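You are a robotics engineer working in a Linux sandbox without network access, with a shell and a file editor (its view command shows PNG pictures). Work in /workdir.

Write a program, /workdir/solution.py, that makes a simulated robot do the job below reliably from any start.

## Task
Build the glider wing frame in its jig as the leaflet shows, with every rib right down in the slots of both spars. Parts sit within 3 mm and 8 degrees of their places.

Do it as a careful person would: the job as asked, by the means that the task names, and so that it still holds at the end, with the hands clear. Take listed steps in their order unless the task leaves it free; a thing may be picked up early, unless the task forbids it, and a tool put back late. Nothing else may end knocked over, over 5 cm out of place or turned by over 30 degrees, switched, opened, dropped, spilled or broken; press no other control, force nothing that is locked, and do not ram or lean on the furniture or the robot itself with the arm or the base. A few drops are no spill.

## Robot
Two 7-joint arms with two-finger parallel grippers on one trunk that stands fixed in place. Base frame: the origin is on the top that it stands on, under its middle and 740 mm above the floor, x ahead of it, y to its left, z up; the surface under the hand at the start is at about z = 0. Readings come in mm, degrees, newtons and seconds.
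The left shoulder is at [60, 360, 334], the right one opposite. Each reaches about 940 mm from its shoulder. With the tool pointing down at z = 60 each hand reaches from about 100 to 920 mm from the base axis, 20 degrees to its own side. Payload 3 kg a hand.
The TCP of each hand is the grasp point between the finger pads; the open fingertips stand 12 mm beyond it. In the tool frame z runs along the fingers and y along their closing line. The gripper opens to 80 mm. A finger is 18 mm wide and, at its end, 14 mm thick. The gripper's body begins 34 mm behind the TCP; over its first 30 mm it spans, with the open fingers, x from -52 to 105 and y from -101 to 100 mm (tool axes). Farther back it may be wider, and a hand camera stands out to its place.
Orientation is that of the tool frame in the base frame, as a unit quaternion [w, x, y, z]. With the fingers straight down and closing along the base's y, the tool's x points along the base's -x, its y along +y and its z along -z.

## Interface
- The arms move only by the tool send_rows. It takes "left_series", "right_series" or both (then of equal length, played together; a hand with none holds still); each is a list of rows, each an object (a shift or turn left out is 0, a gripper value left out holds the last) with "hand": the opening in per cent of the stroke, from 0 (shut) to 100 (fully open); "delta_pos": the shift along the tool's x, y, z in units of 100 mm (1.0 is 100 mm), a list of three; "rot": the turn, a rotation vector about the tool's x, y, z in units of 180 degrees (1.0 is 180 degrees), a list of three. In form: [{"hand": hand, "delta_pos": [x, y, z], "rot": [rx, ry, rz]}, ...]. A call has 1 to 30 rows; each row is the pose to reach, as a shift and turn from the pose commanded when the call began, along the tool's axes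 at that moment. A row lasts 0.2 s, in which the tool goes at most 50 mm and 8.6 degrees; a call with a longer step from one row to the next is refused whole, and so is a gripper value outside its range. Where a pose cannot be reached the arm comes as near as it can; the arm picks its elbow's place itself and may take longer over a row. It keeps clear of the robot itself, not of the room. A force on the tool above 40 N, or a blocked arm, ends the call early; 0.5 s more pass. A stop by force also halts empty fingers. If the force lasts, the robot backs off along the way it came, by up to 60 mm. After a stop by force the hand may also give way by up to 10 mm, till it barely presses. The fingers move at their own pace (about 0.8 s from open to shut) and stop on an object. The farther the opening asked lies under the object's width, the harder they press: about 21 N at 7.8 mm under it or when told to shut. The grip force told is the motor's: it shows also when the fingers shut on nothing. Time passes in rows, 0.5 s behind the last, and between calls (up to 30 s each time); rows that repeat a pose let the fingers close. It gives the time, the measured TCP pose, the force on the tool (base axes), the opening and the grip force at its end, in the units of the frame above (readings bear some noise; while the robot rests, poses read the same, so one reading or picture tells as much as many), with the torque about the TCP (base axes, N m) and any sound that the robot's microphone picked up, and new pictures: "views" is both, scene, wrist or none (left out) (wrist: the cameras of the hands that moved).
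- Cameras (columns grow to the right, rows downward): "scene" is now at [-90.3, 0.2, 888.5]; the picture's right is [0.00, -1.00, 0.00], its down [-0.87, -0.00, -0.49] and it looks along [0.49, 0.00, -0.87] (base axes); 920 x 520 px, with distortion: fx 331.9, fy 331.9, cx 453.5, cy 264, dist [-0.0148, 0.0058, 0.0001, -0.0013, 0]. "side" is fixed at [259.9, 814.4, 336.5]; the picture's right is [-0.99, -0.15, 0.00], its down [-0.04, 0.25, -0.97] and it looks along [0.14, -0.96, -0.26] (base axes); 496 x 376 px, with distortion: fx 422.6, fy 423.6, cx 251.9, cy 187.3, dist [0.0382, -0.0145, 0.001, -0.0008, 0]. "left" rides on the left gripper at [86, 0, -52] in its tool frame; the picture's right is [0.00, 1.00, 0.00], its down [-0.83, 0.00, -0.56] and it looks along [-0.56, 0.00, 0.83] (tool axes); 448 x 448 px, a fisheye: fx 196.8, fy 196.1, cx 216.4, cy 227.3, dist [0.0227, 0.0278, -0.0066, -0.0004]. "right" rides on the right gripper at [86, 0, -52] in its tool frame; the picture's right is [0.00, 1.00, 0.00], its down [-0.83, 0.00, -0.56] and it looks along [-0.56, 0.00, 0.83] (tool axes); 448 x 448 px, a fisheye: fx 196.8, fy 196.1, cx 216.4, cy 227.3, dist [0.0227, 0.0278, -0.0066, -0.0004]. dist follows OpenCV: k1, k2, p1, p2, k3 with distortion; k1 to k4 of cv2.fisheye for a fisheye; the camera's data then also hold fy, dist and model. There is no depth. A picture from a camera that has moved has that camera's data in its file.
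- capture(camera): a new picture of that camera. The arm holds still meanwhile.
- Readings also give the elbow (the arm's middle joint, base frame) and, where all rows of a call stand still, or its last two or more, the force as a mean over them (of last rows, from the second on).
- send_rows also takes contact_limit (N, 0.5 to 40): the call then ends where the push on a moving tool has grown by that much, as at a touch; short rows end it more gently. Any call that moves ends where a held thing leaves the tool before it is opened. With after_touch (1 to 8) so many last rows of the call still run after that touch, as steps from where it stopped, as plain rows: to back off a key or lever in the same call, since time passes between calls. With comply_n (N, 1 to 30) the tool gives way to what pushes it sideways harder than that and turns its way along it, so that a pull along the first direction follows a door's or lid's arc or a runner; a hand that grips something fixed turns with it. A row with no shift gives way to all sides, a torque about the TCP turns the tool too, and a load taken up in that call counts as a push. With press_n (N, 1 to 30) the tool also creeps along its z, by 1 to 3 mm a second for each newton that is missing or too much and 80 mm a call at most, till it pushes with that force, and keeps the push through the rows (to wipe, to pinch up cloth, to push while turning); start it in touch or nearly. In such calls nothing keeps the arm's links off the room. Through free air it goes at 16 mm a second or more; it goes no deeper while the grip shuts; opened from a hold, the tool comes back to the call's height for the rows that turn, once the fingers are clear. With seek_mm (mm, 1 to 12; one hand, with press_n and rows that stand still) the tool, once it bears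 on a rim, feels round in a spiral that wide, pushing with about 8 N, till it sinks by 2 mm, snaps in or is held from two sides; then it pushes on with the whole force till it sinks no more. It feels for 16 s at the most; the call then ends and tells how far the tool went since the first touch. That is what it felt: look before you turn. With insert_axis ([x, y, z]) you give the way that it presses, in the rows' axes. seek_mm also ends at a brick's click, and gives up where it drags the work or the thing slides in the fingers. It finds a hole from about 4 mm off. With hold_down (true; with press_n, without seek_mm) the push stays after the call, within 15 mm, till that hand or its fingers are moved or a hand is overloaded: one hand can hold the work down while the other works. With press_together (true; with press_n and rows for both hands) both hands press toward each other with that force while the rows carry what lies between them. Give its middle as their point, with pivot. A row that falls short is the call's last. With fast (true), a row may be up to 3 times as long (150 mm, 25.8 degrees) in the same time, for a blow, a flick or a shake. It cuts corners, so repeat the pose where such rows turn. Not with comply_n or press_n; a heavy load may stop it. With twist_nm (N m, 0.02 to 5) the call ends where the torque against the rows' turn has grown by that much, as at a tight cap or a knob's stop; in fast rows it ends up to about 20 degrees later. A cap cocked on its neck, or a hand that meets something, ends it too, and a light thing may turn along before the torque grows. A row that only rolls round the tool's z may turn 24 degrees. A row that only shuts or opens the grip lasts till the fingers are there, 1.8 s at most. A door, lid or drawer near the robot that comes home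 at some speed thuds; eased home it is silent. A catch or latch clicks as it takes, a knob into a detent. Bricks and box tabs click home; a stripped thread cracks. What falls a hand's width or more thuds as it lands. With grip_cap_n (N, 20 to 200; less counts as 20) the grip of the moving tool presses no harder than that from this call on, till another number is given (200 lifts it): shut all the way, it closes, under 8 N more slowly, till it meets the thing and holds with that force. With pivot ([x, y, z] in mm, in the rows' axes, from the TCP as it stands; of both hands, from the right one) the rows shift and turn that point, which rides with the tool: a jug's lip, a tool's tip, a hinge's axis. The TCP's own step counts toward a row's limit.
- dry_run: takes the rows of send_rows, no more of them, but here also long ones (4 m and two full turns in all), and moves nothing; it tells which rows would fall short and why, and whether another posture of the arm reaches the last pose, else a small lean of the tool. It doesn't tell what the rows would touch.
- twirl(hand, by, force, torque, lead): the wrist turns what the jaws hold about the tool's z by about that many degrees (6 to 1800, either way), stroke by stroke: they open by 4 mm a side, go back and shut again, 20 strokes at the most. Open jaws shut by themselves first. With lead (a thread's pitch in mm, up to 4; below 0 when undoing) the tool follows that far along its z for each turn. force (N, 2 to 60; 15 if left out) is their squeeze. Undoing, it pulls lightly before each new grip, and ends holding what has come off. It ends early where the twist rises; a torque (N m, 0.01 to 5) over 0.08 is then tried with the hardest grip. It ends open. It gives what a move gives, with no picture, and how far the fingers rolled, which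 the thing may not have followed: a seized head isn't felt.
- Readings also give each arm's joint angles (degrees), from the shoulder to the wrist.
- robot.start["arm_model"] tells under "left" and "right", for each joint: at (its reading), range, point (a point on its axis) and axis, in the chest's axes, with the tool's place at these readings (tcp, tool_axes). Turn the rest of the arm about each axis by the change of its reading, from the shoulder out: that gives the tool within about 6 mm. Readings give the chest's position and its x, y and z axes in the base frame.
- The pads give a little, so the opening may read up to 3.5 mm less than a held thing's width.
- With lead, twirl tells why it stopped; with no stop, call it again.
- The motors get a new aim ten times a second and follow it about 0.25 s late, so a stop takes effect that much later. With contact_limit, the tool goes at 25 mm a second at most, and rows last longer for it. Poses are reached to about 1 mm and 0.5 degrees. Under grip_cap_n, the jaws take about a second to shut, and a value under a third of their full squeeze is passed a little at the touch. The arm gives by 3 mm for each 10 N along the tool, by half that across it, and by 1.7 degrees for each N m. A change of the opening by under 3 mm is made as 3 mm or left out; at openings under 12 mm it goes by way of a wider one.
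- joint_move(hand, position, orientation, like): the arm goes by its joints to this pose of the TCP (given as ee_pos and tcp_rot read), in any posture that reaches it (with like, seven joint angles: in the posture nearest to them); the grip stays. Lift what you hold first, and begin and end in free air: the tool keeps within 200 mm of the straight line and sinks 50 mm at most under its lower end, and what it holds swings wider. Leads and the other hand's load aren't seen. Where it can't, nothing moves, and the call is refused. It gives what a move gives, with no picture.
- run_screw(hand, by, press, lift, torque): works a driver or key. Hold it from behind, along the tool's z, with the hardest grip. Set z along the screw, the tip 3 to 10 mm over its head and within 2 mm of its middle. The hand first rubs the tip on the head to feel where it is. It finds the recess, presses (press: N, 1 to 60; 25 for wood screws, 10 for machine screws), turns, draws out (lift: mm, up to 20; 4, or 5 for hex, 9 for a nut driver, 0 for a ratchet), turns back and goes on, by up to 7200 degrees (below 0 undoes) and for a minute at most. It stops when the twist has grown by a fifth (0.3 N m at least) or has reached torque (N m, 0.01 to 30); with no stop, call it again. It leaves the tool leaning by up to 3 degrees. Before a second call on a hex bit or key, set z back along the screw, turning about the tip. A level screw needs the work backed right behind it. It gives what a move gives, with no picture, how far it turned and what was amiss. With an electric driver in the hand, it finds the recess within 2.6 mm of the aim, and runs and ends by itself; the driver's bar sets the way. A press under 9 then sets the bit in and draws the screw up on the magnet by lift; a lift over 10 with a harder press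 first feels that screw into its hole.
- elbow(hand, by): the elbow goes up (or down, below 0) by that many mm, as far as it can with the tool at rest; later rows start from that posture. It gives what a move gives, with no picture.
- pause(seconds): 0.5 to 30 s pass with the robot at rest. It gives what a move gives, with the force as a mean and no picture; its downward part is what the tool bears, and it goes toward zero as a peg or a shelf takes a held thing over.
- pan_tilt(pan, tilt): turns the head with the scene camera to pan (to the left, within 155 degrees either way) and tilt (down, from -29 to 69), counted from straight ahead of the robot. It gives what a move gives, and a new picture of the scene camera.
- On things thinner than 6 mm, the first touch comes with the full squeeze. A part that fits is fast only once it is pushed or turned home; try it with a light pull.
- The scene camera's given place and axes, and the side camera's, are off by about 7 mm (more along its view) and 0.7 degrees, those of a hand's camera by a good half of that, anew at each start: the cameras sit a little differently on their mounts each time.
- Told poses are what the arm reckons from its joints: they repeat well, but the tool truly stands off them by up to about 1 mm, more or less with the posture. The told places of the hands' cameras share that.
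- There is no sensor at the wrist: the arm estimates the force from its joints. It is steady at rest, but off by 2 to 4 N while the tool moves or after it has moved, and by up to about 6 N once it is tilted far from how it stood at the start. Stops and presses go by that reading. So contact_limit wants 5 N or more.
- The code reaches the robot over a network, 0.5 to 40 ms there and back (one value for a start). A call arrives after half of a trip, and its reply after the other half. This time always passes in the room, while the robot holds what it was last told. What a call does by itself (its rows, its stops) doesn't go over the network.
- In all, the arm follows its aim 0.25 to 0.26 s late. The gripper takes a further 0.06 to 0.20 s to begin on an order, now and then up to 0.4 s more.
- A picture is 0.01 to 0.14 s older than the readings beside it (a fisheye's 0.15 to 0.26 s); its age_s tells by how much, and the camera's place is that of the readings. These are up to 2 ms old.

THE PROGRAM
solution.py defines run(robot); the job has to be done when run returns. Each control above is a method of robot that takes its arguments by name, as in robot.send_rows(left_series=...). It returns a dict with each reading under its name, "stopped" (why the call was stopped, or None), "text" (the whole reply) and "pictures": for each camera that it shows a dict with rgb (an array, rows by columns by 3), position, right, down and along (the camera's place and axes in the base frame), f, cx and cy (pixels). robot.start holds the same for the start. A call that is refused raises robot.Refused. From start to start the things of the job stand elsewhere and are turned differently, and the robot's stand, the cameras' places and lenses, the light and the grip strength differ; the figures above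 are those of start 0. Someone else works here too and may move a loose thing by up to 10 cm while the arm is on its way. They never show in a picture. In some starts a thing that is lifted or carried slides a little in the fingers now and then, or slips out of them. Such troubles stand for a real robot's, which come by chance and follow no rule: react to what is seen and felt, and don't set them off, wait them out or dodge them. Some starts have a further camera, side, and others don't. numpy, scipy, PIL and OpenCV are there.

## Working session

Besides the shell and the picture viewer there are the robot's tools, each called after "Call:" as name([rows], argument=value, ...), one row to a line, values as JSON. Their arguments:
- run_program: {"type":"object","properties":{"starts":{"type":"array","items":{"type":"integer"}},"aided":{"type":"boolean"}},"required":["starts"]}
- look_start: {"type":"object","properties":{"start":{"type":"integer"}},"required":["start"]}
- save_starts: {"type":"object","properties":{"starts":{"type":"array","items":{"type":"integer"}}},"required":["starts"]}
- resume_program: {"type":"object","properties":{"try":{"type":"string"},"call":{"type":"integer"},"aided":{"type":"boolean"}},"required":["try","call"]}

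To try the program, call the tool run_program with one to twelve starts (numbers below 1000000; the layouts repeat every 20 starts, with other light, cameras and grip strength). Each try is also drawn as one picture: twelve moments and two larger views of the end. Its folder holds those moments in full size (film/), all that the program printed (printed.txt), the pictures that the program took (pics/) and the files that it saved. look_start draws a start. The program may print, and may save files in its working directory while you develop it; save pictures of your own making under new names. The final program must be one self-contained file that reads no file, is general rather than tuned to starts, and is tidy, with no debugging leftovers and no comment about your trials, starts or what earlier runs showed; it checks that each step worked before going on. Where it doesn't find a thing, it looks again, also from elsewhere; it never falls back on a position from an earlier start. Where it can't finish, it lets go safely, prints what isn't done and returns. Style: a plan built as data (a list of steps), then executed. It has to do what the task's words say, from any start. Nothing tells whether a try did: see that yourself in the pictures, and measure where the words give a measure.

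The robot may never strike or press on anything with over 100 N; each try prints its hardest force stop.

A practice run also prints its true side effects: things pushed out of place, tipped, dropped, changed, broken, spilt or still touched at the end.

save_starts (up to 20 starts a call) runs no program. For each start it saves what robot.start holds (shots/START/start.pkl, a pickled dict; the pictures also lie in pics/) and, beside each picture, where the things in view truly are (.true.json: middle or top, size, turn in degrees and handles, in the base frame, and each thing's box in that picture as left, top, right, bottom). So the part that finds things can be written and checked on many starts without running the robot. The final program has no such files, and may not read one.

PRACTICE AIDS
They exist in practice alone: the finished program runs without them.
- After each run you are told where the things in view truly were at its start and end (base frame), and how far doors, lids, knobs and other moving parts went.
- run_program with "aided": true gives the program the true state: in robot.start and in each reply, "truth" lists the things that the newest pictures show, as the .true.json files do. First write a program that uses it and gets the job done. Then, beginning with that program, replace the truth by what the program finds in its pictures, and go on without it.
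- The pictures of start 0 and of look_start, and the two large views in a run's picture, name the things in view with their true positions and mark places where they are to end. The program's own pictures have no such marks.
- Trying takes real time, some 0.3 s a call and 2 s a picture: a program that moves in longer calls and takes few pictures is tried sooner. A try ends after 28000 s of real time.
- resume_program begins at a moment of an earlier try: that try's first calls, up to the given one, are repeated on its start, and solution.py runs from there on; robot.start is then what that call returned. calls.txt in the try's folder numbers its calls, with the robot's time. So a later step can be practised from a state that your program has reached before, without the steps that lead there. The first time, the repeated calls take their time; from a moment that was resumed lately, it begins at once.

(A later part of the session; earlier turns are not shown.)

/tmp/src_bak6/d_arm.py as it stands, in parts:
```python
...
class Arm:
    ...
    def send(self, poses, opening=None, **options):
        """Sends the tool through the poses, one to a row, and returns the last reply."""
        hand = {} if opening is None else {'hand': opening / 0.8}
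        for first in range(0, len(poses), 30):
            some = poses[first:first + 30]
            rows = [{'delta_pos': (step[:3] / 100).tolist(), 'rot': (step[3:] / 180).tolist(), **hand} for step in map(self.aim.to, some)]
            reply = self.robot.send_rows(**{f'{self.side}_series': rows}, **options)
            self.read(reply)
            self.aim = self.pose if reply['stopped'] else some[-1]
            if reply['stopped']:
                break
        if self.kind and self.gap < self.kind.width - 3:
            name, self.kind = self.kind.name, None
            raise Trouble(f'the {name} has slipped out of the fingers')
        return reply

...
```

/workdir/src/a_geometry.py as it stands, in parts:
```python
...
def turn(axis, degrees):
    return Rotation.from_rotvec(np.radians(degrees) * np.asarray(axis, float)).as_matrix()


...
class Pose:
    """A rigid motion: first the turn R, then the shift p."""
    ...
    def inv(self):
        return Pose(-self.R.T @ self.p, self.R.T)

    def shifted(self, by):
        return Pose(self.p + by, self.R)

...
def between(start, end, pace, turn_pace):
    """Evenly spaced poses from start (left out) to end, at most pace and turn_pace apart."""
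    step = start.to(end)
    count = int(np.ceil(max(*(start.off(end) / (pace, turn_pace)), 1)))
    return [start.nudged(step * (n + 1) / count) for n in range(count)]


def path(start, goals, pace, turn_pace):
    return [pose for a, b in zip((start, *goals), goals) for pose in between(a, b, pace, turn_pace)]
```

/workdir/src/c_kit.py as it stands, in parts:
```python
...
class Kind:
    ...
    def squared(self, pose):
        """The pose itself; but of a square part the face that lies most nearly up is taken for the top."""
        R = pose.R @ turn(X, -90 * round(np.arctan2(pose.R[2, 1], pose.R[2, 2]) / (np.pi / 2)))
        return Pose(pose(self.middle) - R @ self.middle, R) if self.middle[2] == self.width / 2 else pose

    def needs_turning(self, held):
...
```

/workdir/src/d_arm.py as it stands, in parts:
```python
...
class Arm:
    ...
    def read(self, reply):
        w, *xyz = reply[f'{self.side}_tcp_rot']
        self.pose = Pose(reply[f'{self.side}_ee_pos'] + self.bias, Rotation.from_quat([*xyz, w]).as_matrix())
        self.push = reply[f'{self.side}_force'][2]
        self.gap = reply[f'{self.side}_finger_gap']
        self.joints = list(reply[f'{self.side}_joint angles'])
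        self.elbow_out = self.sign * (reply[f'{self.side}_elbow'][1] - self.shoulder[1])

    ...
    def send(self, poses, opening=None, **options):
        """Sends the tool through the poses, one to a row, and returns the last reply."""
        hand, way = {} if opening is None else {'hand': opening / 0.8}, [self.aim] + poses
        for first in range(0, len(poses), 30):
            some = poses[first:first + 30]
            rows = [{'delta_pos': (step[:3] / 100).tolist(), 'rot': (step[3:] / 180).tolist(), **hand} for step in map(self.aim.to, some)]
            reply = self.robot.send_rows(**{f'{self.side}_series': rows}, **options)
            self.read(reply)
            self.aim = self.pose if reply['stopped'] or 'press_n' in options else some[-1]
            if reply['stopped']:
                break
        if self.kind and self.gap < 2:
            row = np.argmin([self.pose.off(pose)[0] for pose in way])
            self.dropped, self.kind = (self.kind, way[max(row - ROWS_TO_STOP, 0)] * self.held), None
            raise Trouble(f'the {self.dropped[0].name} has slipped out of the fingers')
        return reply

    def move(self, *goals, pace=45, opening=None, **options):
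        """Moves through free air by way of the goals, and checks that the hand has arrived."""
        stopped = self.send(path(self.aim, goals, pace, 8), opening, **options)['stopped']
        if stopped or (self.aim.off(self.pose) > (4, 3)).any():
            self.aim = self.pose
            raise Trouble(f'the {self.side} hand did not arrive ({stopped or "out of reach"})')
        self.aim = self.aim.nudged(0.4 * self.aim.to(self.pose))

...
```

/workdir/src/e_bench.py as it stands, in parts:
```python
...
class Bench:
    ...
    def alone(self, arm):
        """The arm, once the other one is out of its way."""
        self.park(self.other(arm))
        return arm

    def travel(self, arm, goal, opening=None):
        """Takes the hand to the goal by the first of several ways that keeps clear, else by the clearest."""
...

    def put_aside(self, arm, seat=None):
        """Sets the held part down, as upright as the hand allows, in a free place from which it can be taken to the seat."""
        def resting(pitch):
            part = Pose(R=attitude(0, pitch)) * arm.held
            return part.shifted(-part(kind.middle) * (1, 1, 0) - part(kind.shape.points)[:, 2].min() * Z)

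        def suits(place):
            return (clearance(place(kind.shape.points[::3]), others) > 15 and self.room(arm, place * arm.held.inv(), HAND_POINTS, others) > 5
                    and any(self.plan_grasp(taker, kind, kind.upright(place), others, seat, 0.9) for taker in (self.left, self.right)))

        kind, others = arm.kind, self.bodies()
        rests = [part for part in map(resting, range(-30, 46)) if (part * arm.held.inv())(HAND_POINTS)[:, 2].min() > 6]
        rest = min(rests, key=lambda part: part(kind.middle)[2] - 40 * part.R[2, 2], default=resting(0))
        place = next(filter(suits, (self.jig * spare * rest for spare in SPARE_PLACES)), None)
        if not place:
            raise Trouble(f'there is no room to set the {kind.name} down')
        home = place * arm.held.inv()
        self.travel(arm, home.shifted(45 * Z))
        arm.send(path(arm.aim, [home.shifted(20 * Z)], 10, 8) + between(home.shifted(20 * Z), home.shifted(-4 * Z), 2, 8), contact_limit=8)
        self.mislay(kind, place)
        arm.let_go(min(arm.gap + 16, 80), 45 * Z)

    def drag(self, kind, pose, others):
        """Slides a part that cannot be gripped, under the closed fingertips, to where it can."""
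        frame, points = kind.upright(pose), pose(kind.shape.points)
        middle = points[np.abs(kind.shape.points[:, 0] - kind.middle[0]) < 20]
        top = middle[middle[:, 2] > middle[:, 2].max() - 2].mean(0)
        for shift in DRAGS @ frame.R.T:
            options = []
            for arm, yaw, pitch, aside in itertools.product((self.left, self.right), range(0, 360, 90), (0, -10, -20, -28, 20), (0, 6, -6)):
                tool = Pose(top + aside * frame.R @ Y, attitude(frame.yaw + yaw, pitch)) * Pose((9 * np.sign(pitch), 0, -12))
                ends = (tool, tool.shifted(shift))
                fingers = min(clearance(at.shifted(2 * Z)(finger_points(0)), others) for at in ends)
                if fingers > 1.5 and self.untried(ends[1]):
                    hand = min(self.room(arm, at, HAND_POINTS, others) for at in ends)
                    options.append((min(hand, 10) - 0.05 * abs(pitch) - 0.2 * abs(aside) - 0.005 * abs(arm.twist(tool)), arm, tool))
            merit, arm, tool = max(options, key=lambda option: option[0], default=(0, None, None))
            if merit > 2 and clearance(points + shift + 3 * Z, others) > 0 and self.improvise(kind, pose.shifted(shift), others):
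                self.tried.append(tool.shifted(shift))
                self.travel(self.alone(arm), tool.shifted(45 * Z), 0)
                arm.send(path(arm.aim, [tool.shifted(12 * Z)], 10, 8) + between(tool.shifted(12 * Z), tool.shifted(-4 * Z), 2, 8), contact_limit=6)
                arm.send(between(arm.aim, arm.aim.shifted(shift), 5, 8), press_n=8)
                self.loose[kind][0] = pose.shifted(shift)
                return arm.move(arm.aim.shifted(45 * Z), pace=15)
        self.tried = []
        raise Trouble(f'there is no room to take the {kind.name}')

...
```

```bash
cd /workdir && cat dev/log.py dev/o_drop.py dev/res.py dev/mk.py dev/dv.py; ls dev runs | head -150
```

```text
# ---- dev logging (not part of the final program)
import pickle, time, traceback
np.set_printoptions(suppress=True, precision=2, linewidth=220)
_F = None; _ev = []; _T = [0.0]
def LOG(*a):
    print('%6.1f' % _T[0], *a, file=_F, flush=True)
def _p(pose): return '%s%s' % (pose.p.round(1), np.degrees(Rotation.from_matrix(pose.R).as_euler('xyz')).round(1))
class Spy:
    def __init__(s, robot):
        s.r, s.start, s.Refused, s.known, s.n, s.trace = robot, robot.start, robot.Refused, [], 0, None; s.see(robot.start)
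    def see(s, r):
        from scipy.optimize import linear_sum_assignment as lsa
        T = [t for t in (r.get('truth') or []) if any(w in t['name'] for w in ('spar', 'rib', 'tube', 'saddle', 'leaflet', 'carton'))]
        pairs = {}
        if T and s.known:
            C = np.array([[np.linalg.norm(np.array(t['centre']) - k['centre']) + (1e5 if k['name'] != t['name'] else 0) + 20 * abs(max(k['size']) - max(t['size'])) for k in s.known] for t in T])
            pairs = {i: j for i, j in zip(*lsa(C)) if C[i, j] < 1e4}
        for i, t in enumerate(T):
            if i not in pairs: s.known.append(dict(t)); continue
            k = s.known[pairs[i]]; c = np.array(t['centre'])
            if np.linalg.norm(c - k['centre']) > 2.5 or abs(t['tilt'] - k['tilt']) > 5:
                near = min(np.linalg.norm(c - r[h + '_ee_pos']) for h in ('left', 'right')) if 'left_ee_pos' in r else 0
                if near > 60 or t['tilt'] > 30: LOG('   !! moved', t['name'], k['centre'], k['yaw'], '->', t['centre'], t['yaw'], t['tilt'])
                k.update(t)
    def __getattr__(s, name):
        def f(**kw):
            r = getattr(s.r, name)(**kw); s.n += 1; _T[0] = r.get('t', _T[0]); s.see(r)
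            extra = [l for l in r['text'].split('\n') if any(w in l for w in ('leant', 'short', 'sound', 'thud', 'heard', 'left the', 'slid', 'slip', 'click')) and 'truth' not in l]
            if extra or r['stopped']: LOG('   ## call', s.n, r['stopped'], extra)
            for h in ('left', 'right'):
                if h + '_series' in kw or kw.get('hand') == h: print(s.n, h, r['t'], r[h + '_ee_pos'], r[h + '_tcp_rot'], 'elbow', r[h + '_elbow'], r[h + '_joint angles'], r[h + '_force'], r[h + '_finger_gap'], file=_G)
            if getattr(s, 'trace', None) is not None: s.trace.append(r)
            return r
        return f
def _wrap(owner, name, after):
    old = owner[name] if isinstance(owner, dict) else getattr(owner, name)
    def new(*a, **k):
        out = old(*a, **k); after(out, *a, **k); return out
    owner.__setitem__(name, new) if isinstance(owner, dict) else setattr(owner, name, new)
_views = []
def _keep(v):
    if not any(v is w for w in _views): _views.append(v)
    return [i for i, w in enumerate(_views) if w is v][0]
def _kname(shape): return next((k.name for k in KINDS if shape is k.shape), 'frame')
def _refined(out, shape, pose, views, others, freedom, *a):
    LOG('    refine', _kname(shape), 'v', [_keep(v) for v in views], _p(out[0]), 'step', pose.to(out[0]), 'share %.2f' % out[1])
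    _ev.append((_kname(shape), [_keep(v) for v in views], (pose.p, pose.R), (out[0].p, out[0].R), [(_kname(s), p.p, p.R) for s, p in others if _kname(s) != 'frame']))
_wrap(globals(), 'refine', _refined)
_wrap(globals(), 'fit_lines', lambda out, lines, pose, views, *a: LOG('    lines v', [_keep(v) for v in views], _p(out[0]), 'step', pose.to(out[0]), 'share %.2f' % out[1]))
_wrap(Bench, 'plan_grasp', lambda g, *a, **k: LOG('    grasp', g and (_p(g.tool * Pose(R=turn(Y, 180))), g.opening)))
_wrap(Bench, 'take', lambda o, b, arm, kind, g, **k: LOG('  took', kind.name, 'gap', arm.gap, 'slip', g.held.to(arm.held), 'call', b.robot.n))
_wrap(Bench, 'check', lambda o, b, arm, kind, seat: LOG('  check', kind.name, 'off %.1f' % o))
_wrap(Bench, 'level', lambda o, b, arm, seat: LOG('  level', _p(arm.held.inv() * Pose(R=turn(Y, 180)))))
def _G_(g): return '%s open %.0f w %.1f held %s' % (_p(g.tool * Pose(R=turn(Y, 180))), g.opening, g.width, _p(g.held.inv() * Pose(R=turn(Y, 180))))
def _true(b, kind, pose):
    T = [t for t in b.robot.known if kind.name.split()[-1] in t['name']]
    t = T and min(T, key=lambda t: np.linalg.norm(np.array(t['centre']) - pose(kind.middle)))
    return t and (t['centre'], t['yaw'], t['tilt'])
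_wrap(globals(), 'make_out', lambda o, kind, views, *a: LOG('    make_out v', [_keep(v) for v in views], [(round(float(s), 2), p(kind.middle).round().tolist(), round(np.degrees(np.arccos(p.R[2, 2].clip(-1, 1))))) for p, s in o]))
_mo = []; _B = []
_wrap(globals(), 'make_out', lambda o, kind, views, guesses, *a: _mo.append(dict(kind=kind.name, views=[_keep(v) for v in views], guesses=[_pp(g) for g in guesses],
    state=_state(_B[-1], ''), truth=_true(_B[-1], kind, o[0][0]), found=_pp(o[0][0]))))
_wrap(Bench, 'locate', lambda p, b, kind, near, *a: LOG('  LOCATE', kind.name, 'near', near(kind.middle).round(), p and (p(kind.middle).round(1), _p(p), 'true', _true(b, kind, p)), 'call', b.robot.n))
_wrap(Bench, 'improvise', lambda c, b, kind, pose, *a: LOG('    improvise', pose(kind.middle).round(), c and (c[0].side, _G_(c[1]))))
_wrap(Bench, 'hand_over', lambda a, b, g: LOG('  HANDED to', a.side, 'gap', a.gap, 'call', b.robot.n))
_wrap(Bench, 'put_aside', lambda o, b, arm, *a: LOG('  ASIDE', _p(arm.pose * arm.held), 'call', b.robot.n))
_wrap(Bench, 'drag', lambda o, b, kind, pose, *a: LOG('  DRAGGED to', b.loose[kind][0](kind.middle).round(), _p(b.tried[-1] * Pose(R=turn(Y, 180))), 'call', b.robot.n))
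_wrap(Bench, 'line_up', lambda home, b, arm, *a: LOG('  home', _p(home * Pose(R=turn(Y, 180))), 'gap', arm.gap, 'call', b.robot.n))
_wrap(Bench, 'take_stock', lambda o, b, *a: [LOG('  stock', k.name, [(*p.p[:2].round().tolist(), round(p.yaw)) for p in b.loose[k][:4]]) for k in KINDS if b.missing(k)])
_wrap(Bench, 'find_leaflet', lambda o, b: LOG('  leaflet', _p(b.leaflet)))
_wrap(Arm, 'correct', lambda o, arm, sh: LOG('  bias', arm.bias, 'mount', _p(arm.mount)))
_press = Arm.press; _presses = []
def _press2(arm, home, goal, force):
    arm.robot.trace = tr = []; f0 = arm.push; rows = []; send = arm.send
    def spy(poses, *a, **k):
        r = send(poses, *a, **k); rows.append((arm.pose.p, poses[-1].p, r[arm.side + '_force'])); return r
    arm.send = spy
    try: h = _press(arm, home, goal, force)
    finally: arm.robot.trace = None; del arm.send
    _presses.append((arm.side, arm.kind and arm.kind.name, home.p, np.array(rows)))
    P = [np.array(r[arm.side + '_ee_pos']) + arm.bias - home.p for r in tr]
    LOG('    press %.0f,%.0f -> %.1f |' % (home.p[0], home.p[1], h), ' '.join('%.1f/%.0f' % (p[2], r[arm.side + '_force'][2] - f0) for p, r in zip(P, tr)), '| xy', P[-2][:2] if len(P) > 1 else '')
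    return h
Arm.press = _press2
_init = Trouble.__init__
def _tr(self, text): LOG('TROUBLE', text); _init(self, text)
Trouble.__init__ = _tr
_states = {}
_pp = lambda p: p and (p.p.tolist(), p.R.tolist())
def _state(b, name):
    seats = [a.get('seat') for _, _, a in PLAN]
    return dict(name=name, jig=_pp(b.jig), leaflet=_pp(b.leaflet), head_error=_pp(b.head_error), loose=[[_pp(p) for p in b.loose[k]] for k in KINDS],
        seated=[[i for i, s in enumerate(seats) if s is seat][0] for _, seat in b.seated], astray=b.astray, origin=_pp(b.origin), tried=[_pp(p) for p in b.tried], last=b.last_arm.side,
        arms=[dict(bias=a.bias.tolist(), mount=_pp(a.mount), aim=_pp(a.aim)) for a in (b.left, b.right)])
def _restore(S):
    global PLAN
    full = PLAN
    def init(b, robot):
        up = lambda t: t and Pose(*t)
        b.robot, b.jig, b.leaflet, b.head_error = robot, up(S['jig']), up(S['leaflet']), up(S['head_error'])
        b.loose = {k: [up(p) for p in l] for k, l in zip(KINDS, S['loose'])}
        b.seated = [(full[i][2]['kind'], full[i][2]['seat']) for i in S['seated']]
        b.astray, b.origin, b.tried = S.get('astray', False), up(S.get('origin')) or Pose(), [up(p) for p in S.get('tried', [])]
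        for side, d in zip(('left', 'right'), S['arms']):
            a = Arm.__new__(Arm); a.robot, a.side, a.sign = robot, side, 1 if side == 'left' else -1; a.shoulder = np.array([60, 360 * a.sign, 334])
            a.bias, a.mount, a.aim, a.kind, a.held, a.dropped = np.array(d['bias']), up(d['mount']), up(d['aim']), None, None, None
            a.read(robot.start); setattr(b, side, a)
        b.last_arm = getattr(b, S['last'])
    Bench.__init__ = init
    first = [n for n, _, _ in full].index(S['name'])
    PLAN = [(n, s if first <= i < first + S.get('steps', 99) else (lambda b, **k: None), a) for i, (n, s, a) in enumerate(full)]
def _named(name, skill):
    def f(b, **k):
        b.step = name; _B.append(b); LOG('STEP', name, 'call', b.robot.n, 'cpu %.0f' % time.process_time()); _states[b.robot.n] = _state(b, name)
        return getattr(b, skill.__name__)(**k)
    return f
PLAN = [(n, _named(n, s), a) for n, s, a in PLAN]
_run = run
def run(robot):
    global _F, _G
    _F, _G = open('log.txt', 'w'), open('trace.txt', 'w', buffering=1)
    try: _run(Spy(robot))
    except Exception: LOG(traceback.format_exc()); raise
    finally:
        LOG('END cpu %.0f' % time.process_time())
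        pickle.dump(dict(mo=_mo, presses=_presses, states=_states, ev=_ev, views=[dict(rgb=v.rgb, p=v.pose.p, R=v.pose.R, focal=v.focal, centre=v.centre, dist=v.dist, fisheye=v.fisheye,
            tool=(v.covers[0][1].p, v.covers[0][1].R, 2 * (-v.covers[0][0].prisms[0].high[1] + 0.3)) if v.covers else None) for v in _views]), open('dev.pkl', 'wb'))

import random
_P, _ROLL = 0.7, 0.5
_send = Arm.send; _count = [None]; _done = set(); _rnd = [None]
def _send2(arm, poses, opening=None, **k):
    if arm.kind and _count[0] is not None:
        if len(poses) >= _count[0] and 'contact_limit' not in k:
            n, _count[0] = _count[0], None
            kind, arm.kind = arm.kind, None
            way = [arm.aim] + (poses + poses[-1:] * 3)[:min(n + 2, 30)]
            if _rnd[0].random() < _ROLL and way[n].p[2] > 60:
                roll = _rnd[0].choice([-1, 1]) * 5
                if arm.room_ok(way[-1] * Pose(R=turn(X, 3 * roll))): way = [p * Pose(R=turn(X, roll * np.clip(i - n + 3, 0, min(i, 3)))) for i, p in enumerate(way)]
                way = [way[0]] + path(way[0], way[1:], 49, 8.5)
                n = len(way) - 3
            rows = [{'delta_pos': (s[:3] / 100).tolist(), 'rot': (s[3:] / 180).tolist(), **({'hand': min(100, (arm.gap + 8) / .8)} if i >= n - 1 else {})} for i, s in enumerate(map(arm.aim.to, way[1:31]))]
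            arm.read(arm.robot.send_rows(**{arm.side + '_series': rows}, **k)); arm.aim = arm.pose
            arm.dropped = (kind, way[max(n - 1, 0)] * arm.held)
            raise Trouble('dropped on purpose')
        _count[0] = max(1, _count[0] - len(poses))
    return _send(arm, poses, opening, **k)
Arm.send = _send2
_take = Bench.take
def _take2(b, arm, kind, grasp):
    Arm.room_ok = lambda a, tool: b.room(a, tool, HAND_POINTS, b.bodies()) > 10
    if b.step not in _done and not b.astray_before:
        _done.add(b.step); _rnd[0] = random.Random(repr(b.jig.p) + b.step)
        if _rnd[0].random() < _P: _count[0] = _rnd[0].choice([4, 5, 6, 7, 8, 9, 10, 11, 12, 13, 14, 15, 16, 18])
    _take(b, arm, kind, grasp)
Bench.take = _take2
_pick = Bench.pick
def _pick2(b, kind, seat):
    b.astray_before = b.astray; return _pick(b, kind, seat)
Bench.pick = _pick2
_line = Bench.line_up
def _line2(b, *a):
    out = _line(b, *a); _count[0] = None; return out
Bench.line_up = _line2
_level = Bench.level
def _level2(b, *a):
    out = _level(b, *a); _count[0] = None; return out
Bench.level = _level2
# python dev/res.py RUN CALL [STEPS]: dev build that resumes at the step begun at this call
import sys,glob,pickle,subprocess
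subprocess.run(['python','/workdir/dev/mk.py','log.py'])
S=pickle.load(open(glob.glob(f'/workdir/runs/{sys.argv[1]}*/dev.pkl')[0],'rb'))['states'][int(sys.argv[2])]
if len(sys.argv)>3: S['steps']=int(sys.argv[3])
open('/workdir/solution.py','a').write('\n_restore(%r)\n'%S+''.join(open('/workdir/dev/'+f).read() for f in sys.argv[4:])); print(S['name'])
import glob,sys
def src(upto='z'):
    return ''.join(open(f).read() for f in sorted(glob.glob('/workdir/src/?_*.py')) if f.split('/')[-1][0]<=upto)
if __name__=='__main__':
    s=src()
    if len(sys.argv)>1: s+='\n\n'+''.join(open('/workdir/dev/'+f).read() for f in sys.argv[1:])
    open('/workdir/solution.py','w').write(s.rstrip('\n')+'\n'); print(len(s.split('\n')),'lines')
import sys,glob,pickle; sys.path.insert(0,'/workdir/dev')
import mk
from viz import save
exec(mk.src('f'))
np.set_printoptions(suppress=True,precision=2,linewidth=200)
KN={k.name:k for k in KINDS}
def loadrun(run):
    D=pickle.load(open(sorted(glob.glob(f'/workdir/runs/{run}*/dev.pkl'))[0],'rb')); V=[]
    for d in D['views']:
        v=View(dict(position=d['p'],right=d['R'][:,0],down=d['R'][:,1],along=d['R'][:,2],f=d['focal'][0],fy=d['focal'][1],cx=d['centre'][0],cy=d['centre'][1],dist=d['dist'],model='fisheye' if d['fisheye'] else '',rgb=d['rgb']))
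        if d['tool']: v.tool=Pose(*d['tool'][:2]); v.gap=d['tool'][2]; v.covers=[(hand_cover(v.gap),v.tool)]
        V.append(v)
    EV=[(n,vs,Pose(*a),Pose(*b),[(KN[k].shape,Pose(p,R)) for k,p,R in o]) for n,vs,a,b,o in D['ev']]
    return V,EV
def draw(v,items=(),k=2,gain=1.0,others=[],im=None,crop=None):
    im=np.clip(cv2.resize(v.rgb if im is None else im,None,fx=k,fy=k,interpolation=cv2.INTER_CUBIC)*gain,0,255).astype(np.uint8)
    for (shape,pose),col in zip(items,[(255,0,0),(0,255,0),(0,255,255),(255,0,255)]*9):
        px,_,_,rim,_=seen_edges(shape,pose,v,others)
        for p in px: cv2.circle(im,tuple(((p+.5)*k-.5).round().astype(int).tolist()),0 if k<3 else 1,col,-1)
    if crop: im=im[crop[0]*k:crop[1]*k,crop[2]*k:crop[3]*k]
    return np.ascontiguousarray(im[::-1,::-1]) if v.fisheye else im
def like(v,paint,masks=[]): return np.repeat((255*v.likeness(paint)*(.25+.75*v.uncovered(masks))+40*(1-v.uncovered(masks)))[...,None],3,2).astype(np.uint8)
def P(pose): return '%s%s' % (pose.p.round(1), np.degrees(Rotation.from_matrix(pose.R).as_euler('xyz')).round(1))
dev:
base.py
cal0.py
cc.py
colstat.py
core.py
dv.py
e20.py
e24.py
e28.py
fake.py
he0L.pkl
he0left.pkl
he0right.pkl
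lib0.py
lib1.py
log.py
mk.py
o_data.py
o_deep.py
o_drop.py
o_hand.py
o_slide.py
poses048.pkl
prof.py
prof2.py
res.py
t1.py
t10.py
t11.py
t12.py
t13.py
t14.py
t15.py
t16.py
t17.py
t18.py
t19.py
t2.py
t20.py
t21.py
t22.py
t23.py
t24.py
t25.py
t26.py
t27.py
t3.py
t4.py
t5.py
t6.py
t7.py
t8.py
t9.py
t_find.py
t_sad.py
tr.py
viz.py
vz.py
x1.py
xp.py

runs:
002_start1
003_start0
004_start0
005_start0
006_start0
007_start0
008_start0
009_start0
010_start0
011_start0
012_start0
013_start0
014_start0
015_start0
016_start0
017_start0
018_start0
019_start0
020_start0
021_start0
022_start0
023_start0
024_start0
025_start0
026_start0
026_start1
026_start2
026_start3
027_start10
027_start11
027_start12
027_start13
027_start14
027_start15
027_start4
027_start5
027_start6
027_start7
027_start8
027_start9
028_start0
029_start0
030_start0
031_start0
032_start0
033_start0
034_start0
035_start0
035_start8
036_start1
036_start12
036_start14
036_start19
037_start19
038_start1
038_start19
039_start19
040_start19
041_start19
042_start1
043_start22
043_start23
043_start24
043_start25
043_start26
043_start27
044_start26
045_start22
045_start24
045_start26
045_start28
045_start29
045_start30
045_start31
045_start32
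045_start33
045_start34
045_start35
045_start36
046_start0
046_start19
046_start23
046_start25
046_start27
046_start8
047_start0
048_start13
```

```bash
cd /workdir && cp -r src /tmp/src_bak7 && python - <<'E'
import re
def sub(f,a,b):
    s=open(f).read(); assert s.count(a)==1,(f,a,s.count(a)); open(f,'w').write(s.replace(a,b))
sub('src/c_kit.py','''        """The pose itself; but of a square part the face that lies most nearly up is taken for the top."""
        R = pose.R @ turn(X, -90 * round(np.arctan2(pose.R[2, 1], pose.R[2, 2]) / (np.pi / 2)))
        return Pose(pose(self.middle) - R @ self.middle, R) if self.middle[2] == self.width / 2 else pose
''','''        """The pose without a slight roll, which the fingers undo. Of a square part, any face will do for the top."""
        roll = np.degrees(np.arctan2(pose.R[2, 1], pose.R[2, 2]))
        lean, slight = ((roll + 45) % 90 - 45, 20) if self.middle[2] == self.width / 2 else (roll, 10)
        R = pose.R @ turn(X, lean * (abs(lean) > slight) - roll)
        return Pose(pose(self.middle) - R @ self.middle, R)
''')
sub('src/d_arm.py',"if reply['stopped'] or 'press_n' in options else","if reply['stopped'] else")
sub('src/e_bench.py','''        home = place * arm.held.inv()
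        self.travel(arm, home.shifted(45 * Z))
        arm.send(path(arm.aim, [home.shifted(20 * Z)], 10, 8) + between(home.shifted(20 * Z), home.shifted(-4 * Z), 2, 8), contact_limit=8)
        self.mislay''','''        self.touch_down(arm, place * arm.held.inv())
        self.mislay''')
sub('src/e_bench.py','''                self.travel(self.alone(arm), tool.shifted(45 * Z), 0)
                arm.send(path(arm.aim, [tool.shifted(12 * Z)], 10, 8) + between(tool.shifted(12 * Z), tool.shifted(-4 * Z), 2, 8), contact_limit=6)
                arm.send(between(arm.aim, arm.aim.shifted(shift), 5, 8), press_n=8)
                self.loose[kind][0] = pose.shifted(shift)
                return arm.move(arm.aim.shifted(45 * Z), pace=15)
''','''                self.touch_down(self.alone(arm), tool, 0)
                pressed = arm.aim.shifted(-2 * Z)
                arm.send(path(arm.aim, [pressed, pressed.shifted(shift)], 5, 8), contact_limit=20)
                self.loose[kind][0] = pose.shifted((arm.pose.p - tool.p) * (1, 1, 0))
                return arm.move(arm.aim.shifted(5 * Z), arm.aim.shifted(45 * Z), pace=15)
''')
sub('src/e_bench.py','''    def put_aside(self, arm, seat=None):''','''    def touch_down(self, arm, tool, opening=None):
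        """Brings the hand down gently till it meets something, which is expected about this pose."""
        near = tool.shifted(20 * Z)
        self.travel(arm, tool.shifted(45 * Z), opening)
        arm.send(between(arm.aim, near, 10, 8) + between(near, tool.shifted(-4 * Z), 2, 8), contact_limit=8)

    def put_aside(self, arm, seat=None):''')
E
grep STEP runs/049_start2/log.txt | head -20; python dev/res.py 049_start2 86 1
```

```text
   0.0 STEP find the jig call 0 cpu 1
   1.2 STEP draw the hands back call 1 cpu 1
   5.1 STEP find the leaflet call 3 cpu 1
   6.3 STEP calibrate the left hand's camera call 4 cpu 2
  27.4 STEP calibrate the right hand's camera call 14 cpu 3
  47.0 STEP calibrate the head's camera call 25 cpu 3
  48.0 STEP measure where the leaflet stands call 26 cpu 4
  49.4 STEP find the parts call 27 cpu 5
  51.7 STEP rear spar into the jig call 28 cpu 8
  79.0 STEP rear spar into the jig call 39 cpu 11
 153.0 STEP main spar into the jig call 72 cpu 26
 183.0 STEP main spar into the jig call 86 cpu 29
 305.1 STEP main spar into the jig call 123 cpu 60
 417.5 STEP main spar into the jig call 156 cpu 89
 541.0 STEP main spar into the jig call 193 cpu 120
 606.2 STEP main spar into the jig call 213 cpu 133
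 656.9 STEP main spar into the jig call 226 cpu 149
 775.0 STEP main spar into the jig call 260 cpu 183
 847.8 STEP main spar into the jig call 283 cpu 201
 964.0 STEP main spar into the jig call 318 cpu 228
1725 lines
main spar into the jig
```

Call:
resume_program(try="049_start2", call=86, aided=true)

```text
start 2: the program ran to its end; ended at 4681 s after 1724 calls; force stops 7, the hardest at 40 N; side effects: none; picture: runs/050_start2/film.png
truly, at the start (base frame, mm): main spar middle [521.0, -105.0, 20.0], turned -90.0 degrees; rear spar middle [485.0, -105.0, 17.0], turned -90.0 degrees; wing rib middle [367.0, 240.0, 22.0], turned -90.0 degrees; wing rib middle [375.0, 195.0, 24.0], turned -90.0 degrees; wing rib middle [371.0, 150.0, 23.0], turned -90.0 degrees; wing rib middle [371.0, -360.0, 23.0], turned -90.0 degrees; wing rib middle [367.0, -405.0, 22.0], turned -90.0 degrees; wing rib middle [375.0, -450.0, 24.0], turned -90.0 degrees; carbon tube middle [449.0, -105.0, 14.0], turned -90.0 degrees; servo saddle middle [582.0, -460.0, 20.0], turned -132.0 degrees; leaflet middle [644.0, -97.0, 133.0], turned -91.0 degrees; balsa carton middle [500.0, 370.0, 30.0], turned 0.0 degrees; film carton middle [500.0, -580.0, 30.0], turned -180.0 degrees
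truly, at the end (base frame, mm): main spar middle [351.0, 113.0, 10.0], turned -180.0 degrees; rear spar middle [317.0, -105.0, 16.0], turned -90.0 degrees; wing rib middle [367.0, 240.0, 22.0], turned -90.0 degrees; wing rib middle [375.0, 195.0, 24.0], turned -90.0 degrees; wing rib middle [370.0, 150.0, 23.0], turned -90.0 degrees; wing rib middle [371.0, -360.0, 23.0], turned -90.0 degrees; wing rib middle [367.0, -405.0, 22.0], turned -90.0 degrees; wing rib middle [375.0, -450.0, 24.0], turned -90.0 degrees; carbon tube middle [449.0, -105.0, 14.0], turned -90.0 degrees; servo saddle middle [582.0, -460.0, 20.0], turned -132.0 degrees; film carton middle [500.0, -580.0, 30.0], turned -180.0 degrees; balsa carton middle [500.0, 370.0, 30.0], turned 0.0 degrees; leaflet middle [644.0, -97.0, 133.0], turned -91.0 degrees
main spar into the jig: no main spar is to be found
main spar into the jig: no main spar is to be found
main spar into the jig: no main spar is to be found
main spar into the jig: the fingers meet something at the main spar
main spar into the jig: the right hand did not arrive (out of reach)
main spar into the jig: no main spar is to be found
main spar into the jig: no main spar is to be found
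main spar into the jig: the fingers meet something at the main spar
main spar into the jig: the fingers meet something at the main spar
main spar into the jig: no main spar is to be found
main spar into the jig: no main spar is to be found
main spar into the jig: no main spar is to be found
Not done: main spar into the jig; right orange rib into both spars; left orange rib into both spars; right white rib into both spars; left white rib into both spars; right blue rib into both spars; left blue rib into both spars; every rib right down; carbon tube into the notches; servo saddle astride the rear spar; hands clear
```

```bash
cd /workdir && grep -vE "refine|press |lines|home|stock|bias|leaflet" runs/050_start2/log.txt | cut -c1-260 | head -90
```

```text
   0.0 STEP main spar into the jig call 0 cpu 1
 197.2     make_out v [0, 1] [(0.74, [423.0, -106.0, 3.0], 95), (0.72, [422.0, -106.0, 3.0], 92), (0.54, [421.0, -105.0, 8.0], 119), (0.51, [421.0, -106.0, 7.0], 65), (0.48, [420.0, -105.0, 5.0], 71), (0.46, [421.0, -106.0, 10.0], 151)]
 221.4     make_out v [0, 1, 2, 3] [(0.72, [422.0, -106.0, 3.0], 91), (0.71, [422.0, -106.0, 3.0], 90), (0.7, [422.0, -106.0, 3.0], 94), (0.53, [421.0, -99.0, 7.0], 116), (0.52, [421.0, -100.0, 6.0], 108), (0.49, [421.0, -104.0, 4.0], 71)]
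 221.4   LOCATE main spar near [ 446. -105.   19.] (array([ 422. , -106.4,    2.7]), '[ 432.  -106.4    2.8][-90.9   0.   89.8]', 'true', ([421.0, -106.0, 3.0], -90.0, 90)) call 14
 221.4     grasp None
 221.4     grasp None
 221.4     improvise [ 422. -106.    3.] None
 221.4     improvise [422. -46.   3.] ('left', '[422.6 113.6  11.1][  0.9  -0.  -90.2] open 27 w 20.0 held [160.   -8.5  10. ][ -90.    0. -180.]')
 249.5    ## call 21 stopped in row 16 (right hand): the force on the tool changed by as much as was asked; the commanded pose now lies on the row's line, as far along as the tool got []
 252.9    !! moved main spar [421.0, -106.0, 3.0] -90.0 -> [422.0, -47.0, 2.0] -90.0 90
 254.2   DRAGGED to [423. -46.   3.] [421.8 -46.4  17.1][ 0.  -0.  -0.2] call 23
 271.8     make_out v [4, 5] [(0.76, [422.0, -48.0, 2.0], 91), (0.74, [422.0, -48.0, 2.0], 90), (0.72, [423.0, -48.0, 3.0], 98), (0.58, [422.0, -34.0, 6.0], 112), (0.55, [421.0, -49.0, 6.0], 111), (0.47, [420.0, -53.0, 5.0], 68)]
 294.8     make_out v [4, 5, 6, 7] [(0.75, [422.0, -47.0, 3.0], 91), (0.75, [422.0, -47.0, 3.0], 91), (0.75, [422.0, -47.0, 3.0], 92), (0.57, [422.0, -27.0, 6.0], 112), (0.48, [421.0, -48.0, 7.0], 58), (0.46, [420.0, -44.0, 6.0], 61)]
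 294.8   LOCATE main spar near [423. -46.   3.] (array([422.4, -47.2,   2.7]), '[432.4 -47.2   2.9][-91.4  -0.   90. ]', 'true', ([422.0, -47.0, 2.0], -90.0, 90)) call 38
 294.8     grasp None
 294.8     grasp None
 294.8     improvise [422. -47.   3.] ('left', '[422.3 112.8  11.2][  1.4   0.  -90. ] open 27 w 20.0 held [160.   -8.5  10. ][ -90.    0. -180.]')
 313.0    ## call 41 stopped in row 7 (left hand): the force on the tool changed by as much as was asked; the commanded pose now lies on the row's line, as far along as the tool got []
 315.7    !! moved main spar [422.0, -47.0, 2.0] -90.0 -> [422.0, -47.0, 18.0] -90.0 90
 316.6    !! moved main spar [422.0, -47.0, 18.0] -90.0 -> [420.0, -47.0, 46.0] -90.0 89
 316.6   took main spar gap 18.8 slip [-0.03  0.    0.66  0.    0.02  0.  ] call 44
 318.7    !! moved main spar [420.0, -47.0, 46.0] -90.0 -> [379.0, -125.0, 137.0] -90.0 43
 328.3    !! moved main spar [379.0, -125.0, 137.0] -90.0 -> [382.0, -125.0, 140.0] -90.0 44
 337.4   HANDED to right gap 4.5 call 55
 337.4     grasp ('[350.6 112.4  29. ][ 0.   0.  -0.1]', 22)
 342.8    !! moved main spar [382.0, -125.0, 140.0] -90.0 -> [344.0, 72.0, 60.0] -168.0 7
 343.7    !! moved main spar [344.0, 72.0, 60.0] -168.0 -> [351.0, 112.0, 55.0] 180.0 0
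 347.8    !! moved main spar [351.0, 112.0, 55.0] 180.0 -> [350.0, 113.0, 10.0] 180.0 0
 347.8    ## call 59 stopped in row 15 (right hand): the force on the tool changed by as much as was asked; the commanded pose now lies on the row's line, as far along as the tool got []
 350.7   ASIDE [351.  112.7  45.8][ 0.1 -0.1 -0.2] call 61
 365.0     make_out v [8, 9] [(0.76, [351.0, 113.0, 10.0], 1), (0.59, [351.0, 117.0, 11.0], 23), (0.54, [350.0, 113.0, 10.0], 179), (0.49, [351.0, 108.0, 12.0], 64), (0.48, [351.0, 117.0, 17.0], 108), (0.43, [350.0, 110.0, 13.0], 121)]
 378.5     make_out v [8, 9, 10, 11] [(0.76, [351.0, 113.0, 10.0], 0), (0.61, [351.0, 117.0, 11.0], 22), (0.54, [350.0, 113.0, 10.0], 179), (0.47, [351.0, 117.0, 17.0], 109), (0.44, [352.0, 111.0, 12.0], 122), (0.43, [351.0, 109.0, 10.0], 67)]
 378.5   LOCATE main spar near [351. 112.  19.] (array([350.8, 112.9,   9.7]), '[350.8 112.9  -0.3][-0.  -0.  -0.3]', 'true', ([350.0, 113.0, 10.0], 180.0, 0)) call 73
 378.5     grasp None
 378.5     grasp None
 378.5     improvise [351. 113.  10.] ('left', '[350.8 112.9  20.7][-0.  -0.  -0.3] open 15 w 5.0 held [-0.  0. 21.][ 0. -0.  0.]')
 400.3   took main spar gap 4.3 slip [ 0.48  0.    0.24  0.   -0.27  0.  ] call 79
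 400.3     grasp ('[350.6 112.4  29. ][ 0.  -0.  -0.1]', 22)
 405.1    ## call 81 stopped in row 15 (left hand): the force on the tool passed its limit at 40 N (the readings are from after the stop); the commanded pose is now the measured one []
 408.0   ASIDE [350.6 112.9  44.3][-0.3 -0.2  0.2] call 83
 415.9     make_out v [12, 13] [(0.77, [351.0, 113.0, 10.0], 0), (0.61, [350.0, 116.0, 11.0], 24), (0.55, [350.0, 113.0, 10.0], 180), (0.49, [350.0, 117.0, 16.0], 113), (0.47, [351.0, 109.0, 9.0], 63), (0.41, [351.0, 112.0, 13.0], 114)]
 428.0     make_out v [12, 13, 14, 15] [(0.77, [351.0, 113.0, 10.0], 0), (0.62, [350.0, 116.0, 11.0], 24), (0.55, [350.0, 113.0, 10.0], 179), (0.48, [351.0, 109.0, 10.0], 63), (0.48, [350.0, 117.0, 16.0], 115), (0.43, [350.0, 110.0, 14.0], 120)]
 428.0   LOCATE main spar near [351. 112.  19.] (array([350.6, 112.8,   9.7]), '[350.6 112.8  -0.3][ 0.  -0.1  0.2]', 'true', ([350.0, 113.0, 10.0], -180.0, 0)) call 92
 428.0     grasp None
 428.0     grasp None
 428.0     improvise [351. 113.  10.] ('left', '[350.5 112.8  20.7][ 0.  -0.1  0.2] open 15 w 5.0 held [-0.  0. 21.][ 0. -0.  0.]')
 449.5   took main spar gap 4.3 slip [ 0.17  0.    0.13  0.   -0.06  0.  ] call 98
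 449.5     grasp ('[350.6 112.4  29. ][ 0.  -0.  -0.1]', 22)
 454.7    ## call 100 stopped in row 16 (left hand): the force on the tool changed by as much as was asked; the commanded pose now lies on the row's line, as far along as the tool got []
 457.8   ASIDE [350.1 112.4  44.8][ 0.  -0.2 -0.3] call 102
 465.5     make_out v [16, 17] [(0.78, [350.0, 112.0, 9.0], 1), (0.55, [351.0, 117.0, 12.0], 59), (0.53, [350.0, 113.0, 11.0], 178), (0.5, [350.0, 116.0, 13.0], 112), (0.45, [350.0, 108.0, 9.0], 64), (0.39, [351.0, 111.0, 12.0], 115)]
 478.8     make_out v [16, 17, 18, 19] [(0.77, [350.0, 113.0, 9.0], 1), (0.56, [350.0, 112.0, 10.0], 179), (0.54, [351.0, 117.0, 12.0], 59), (0.47, [350.0, 117.0, 15.0], 113), (0.46, [351.0, 109.0, 12.0], 121), (0.45, [351.0, 108.0, 9.0], 64)]
 478.8   LOCATE main spar near [351. 112.  19.] (array([350.5, 112.5,   9.4]), '[350.5 112.5  -0.6][ 0.  -0.1 -0.4]', 'true', ([350.0, 113.0, 10.0], 180.0, 0)) call 111
 478.8     grasp None
 478.8     grasp None
 478.8     improvise [350. 113.   9.] ('left', '[350.5 112.5  20.4][ 0.  -0.1 -0.4] open 15 w 5.0 held [-0.  0. 21.][ 0. -0.  0.]')
 500.7   took main spar gap 4.3 slip [-0.52  0.    0.36  0.    0.04  0.  ] call 117
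 500.7     grasp ('[350.6 112.4  29. ][ 0.  -0.  -0.1]', 22)
 506.4    ## call 119 stopped in row 16 (left hand): the force on the tool changed by as much as was asked; the commanded pose now lies on the row's line, as far along as the tool got []
 509.2   ASIDE [351.2 112.4  44.5][-0.2 -0.1 -0.2] call 121
 516.9     make_out v [20, 21] [(0.76, [351.0, 112.0, 10.0], 1), (0.59, [351.0, 116.0, 11.0], 23), (0.56, [350.0, 112.0, 10.0], 179), (0.48, [351.0, 116.0, 14.0], 113), (0.43, [351.0, 110.0, 12.0], 121), (0.41, [359.0, 109.0, 7.0], 63)]
 531.0     make_out v [20, 21, 22, 23] [(0.72, [351.0, 112.0, 10.0], 0), (0.6, [351.0, 116.0, 10.0], 23), (0.52, [351.0, 112.0, 10.0], 179), (0.47, [351.0, 116.0, 14.0], 113), (0.46, [350.0, 109.0, 8.0], 66), (0.43, [352.0, 110.0, 11.0], 122)]
 531.0   LOCATE main spar near [351. 112.  19.] (array([351.1, 112.2,   9.6]), '[351.1 112.2  -0.4][-0.  -0.1 -0.2]', 'true', ([351.0, 112.0, 11.0], 180.0, 1)) call 131
 531.0     grasp None
 531.0     grasp None
 531.0     improvise [351. 112.  10.] ('left', '[351.1 112.2  20.6][-0.  -0.1 -0.2] open 15 w 5.0 held [-0.  0. 21.][ 0. -0.  0.]')
 552.4   took main spar gap 4.3 slip [ 0.01  0.    0.21  0.   -0.14  0.  ] call 137
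 552.4     grasp ('[350.6 112.4  29. ][ 0.  -0.  -0.1]', 22)
 557.4    ## call 139 stopped in row 15 (left hand): the force on the tool changed by as much as was asked; the commanded pose now lies on the row's line, as far along as the tool got []
 560.7   ASIDE [350.5 112.5  44.7][-0.3 -0.  -0.1] call 141
 568.6     make_out v [24, 25] [(0.75, [350.0, 113.0, 9.0], 1), (0.56, [350.0, 113.0, 10.0], 180), (0.51, [351.0, 117.0, 12.0], 57), (0.48, [350.0, 116.0, 14.0], 115), (0.42, [352.0, 110.0, 7.0], 66), (0.38, [349.0, 112.0, 12.0], 117)]
 581.7     make_out v [24, 25, 26, 27] [(0.75, [351.0, 113.0, 9.0], 1), (0.52, [351.0, 118.0, 12.0], 61), (0.52, [351.0, 113.0, 11.0], 178), (0.46, [350.0, 116.0, 14.0], 115), (0.45, [352.0, 109.0, 8.0], 63), (0.39, [350.0, 112.0, 11.0], 114)]
 581.7   LOCATE main spar near [351. 112.  19.] (array([350.6, 112.8,   9.5]), '[350.6 112.8  -0.5][ 0.  -0.1 -0.2]', 'true', ([350.0, 113.0, 10.0], 180.0, 0)) call 150
 581.7     grasp None
 581.7     grasp None
 581.7     improvise [351. 113.   9.] ('left', '[350.6 112.8  20.5][ 0.  -0.1 -0.2] open 15 w 5.0 held [-0.  0. 21.][ 0. -0.  0.]')
 603.1   took main spar gap 4.3 slip [-0.28  0.    0.29  0.    0.14  0.  ] call 156
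 603.1     grasp ('[350.6 112.4  29. ][ 0.   0.  -0.1]', 22)
 608.4    ## call 158 stopped in row 16 (left hand): the force on the tool changed by as much as was asked; the commanded pose now lies on the row's line, as far along as the tool got []
 611.3   ASIDE [350.7 112.8  44.7][0.  0.4 0. ] call 160
 619.0     make_out v [28, 29] [(0.76, [351.0, 112.0, 10.0], 0), (0.57, [351.0, 116.0, 11.0], 27), (0.53, [350.0, 112.0, 11.0], 179), (0.47, [351.0, 108.0, 9.0], 62), (0.46, [350.0, 115.0, 15.0], 112), (0.44, [352.0, 110.0, 12.0], 121)]
 631.9     make_out v [28, 29, 30, 31] [(0.75, [351.0, 112.0, 10.0], 1), (0.56, [351.0, 116.0, 11.0], 27), (0.5, [352.0, 113.0, 12.0], 177), (0.49, [351.0, 116.0, 14.0], 112), (0.45, [351.0, 109.0, 8.0], 64), (0.44, [352.0, 110.0, 12.0], 122)]
 631.9   LOCATE main spar near [351. 112.  19.] (array([351.2, 112.5,   9.7]), '[351.2 112.5  -0.3][ 0.  -0.1 -0.1]', 'true', ([350.0, 113.0, 10.0], -180.0, 1)) call 169
 631.9     grasp None
 631.9     grasp None
 631.9     improvise [351. 112.  10.] ('left', '[351.2 112.5  20.7][ 0.  -0.1 -0.1] open 15 w 5.0 held [-0.  0. 21.][ 0. -0.  0.]')
 653.1   took main spar gap 4.3 slip [ 0.    0.    0.58  0.   -0.02  0.  ] call 175
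 653.1     grasp ('[350.6 112.4  29. ][ 0.  -0.  -0.1]', 22)
 658.1    ## call 177 stopped in row 15 (left hand): the force on the tool changed by as much as was asked; the commanded pose now lies on the row's line, as far along as the tool got []
 660.9   ASIDE [350.5 112.9  44.3][-0.   0.2 -0.1] call 179
```

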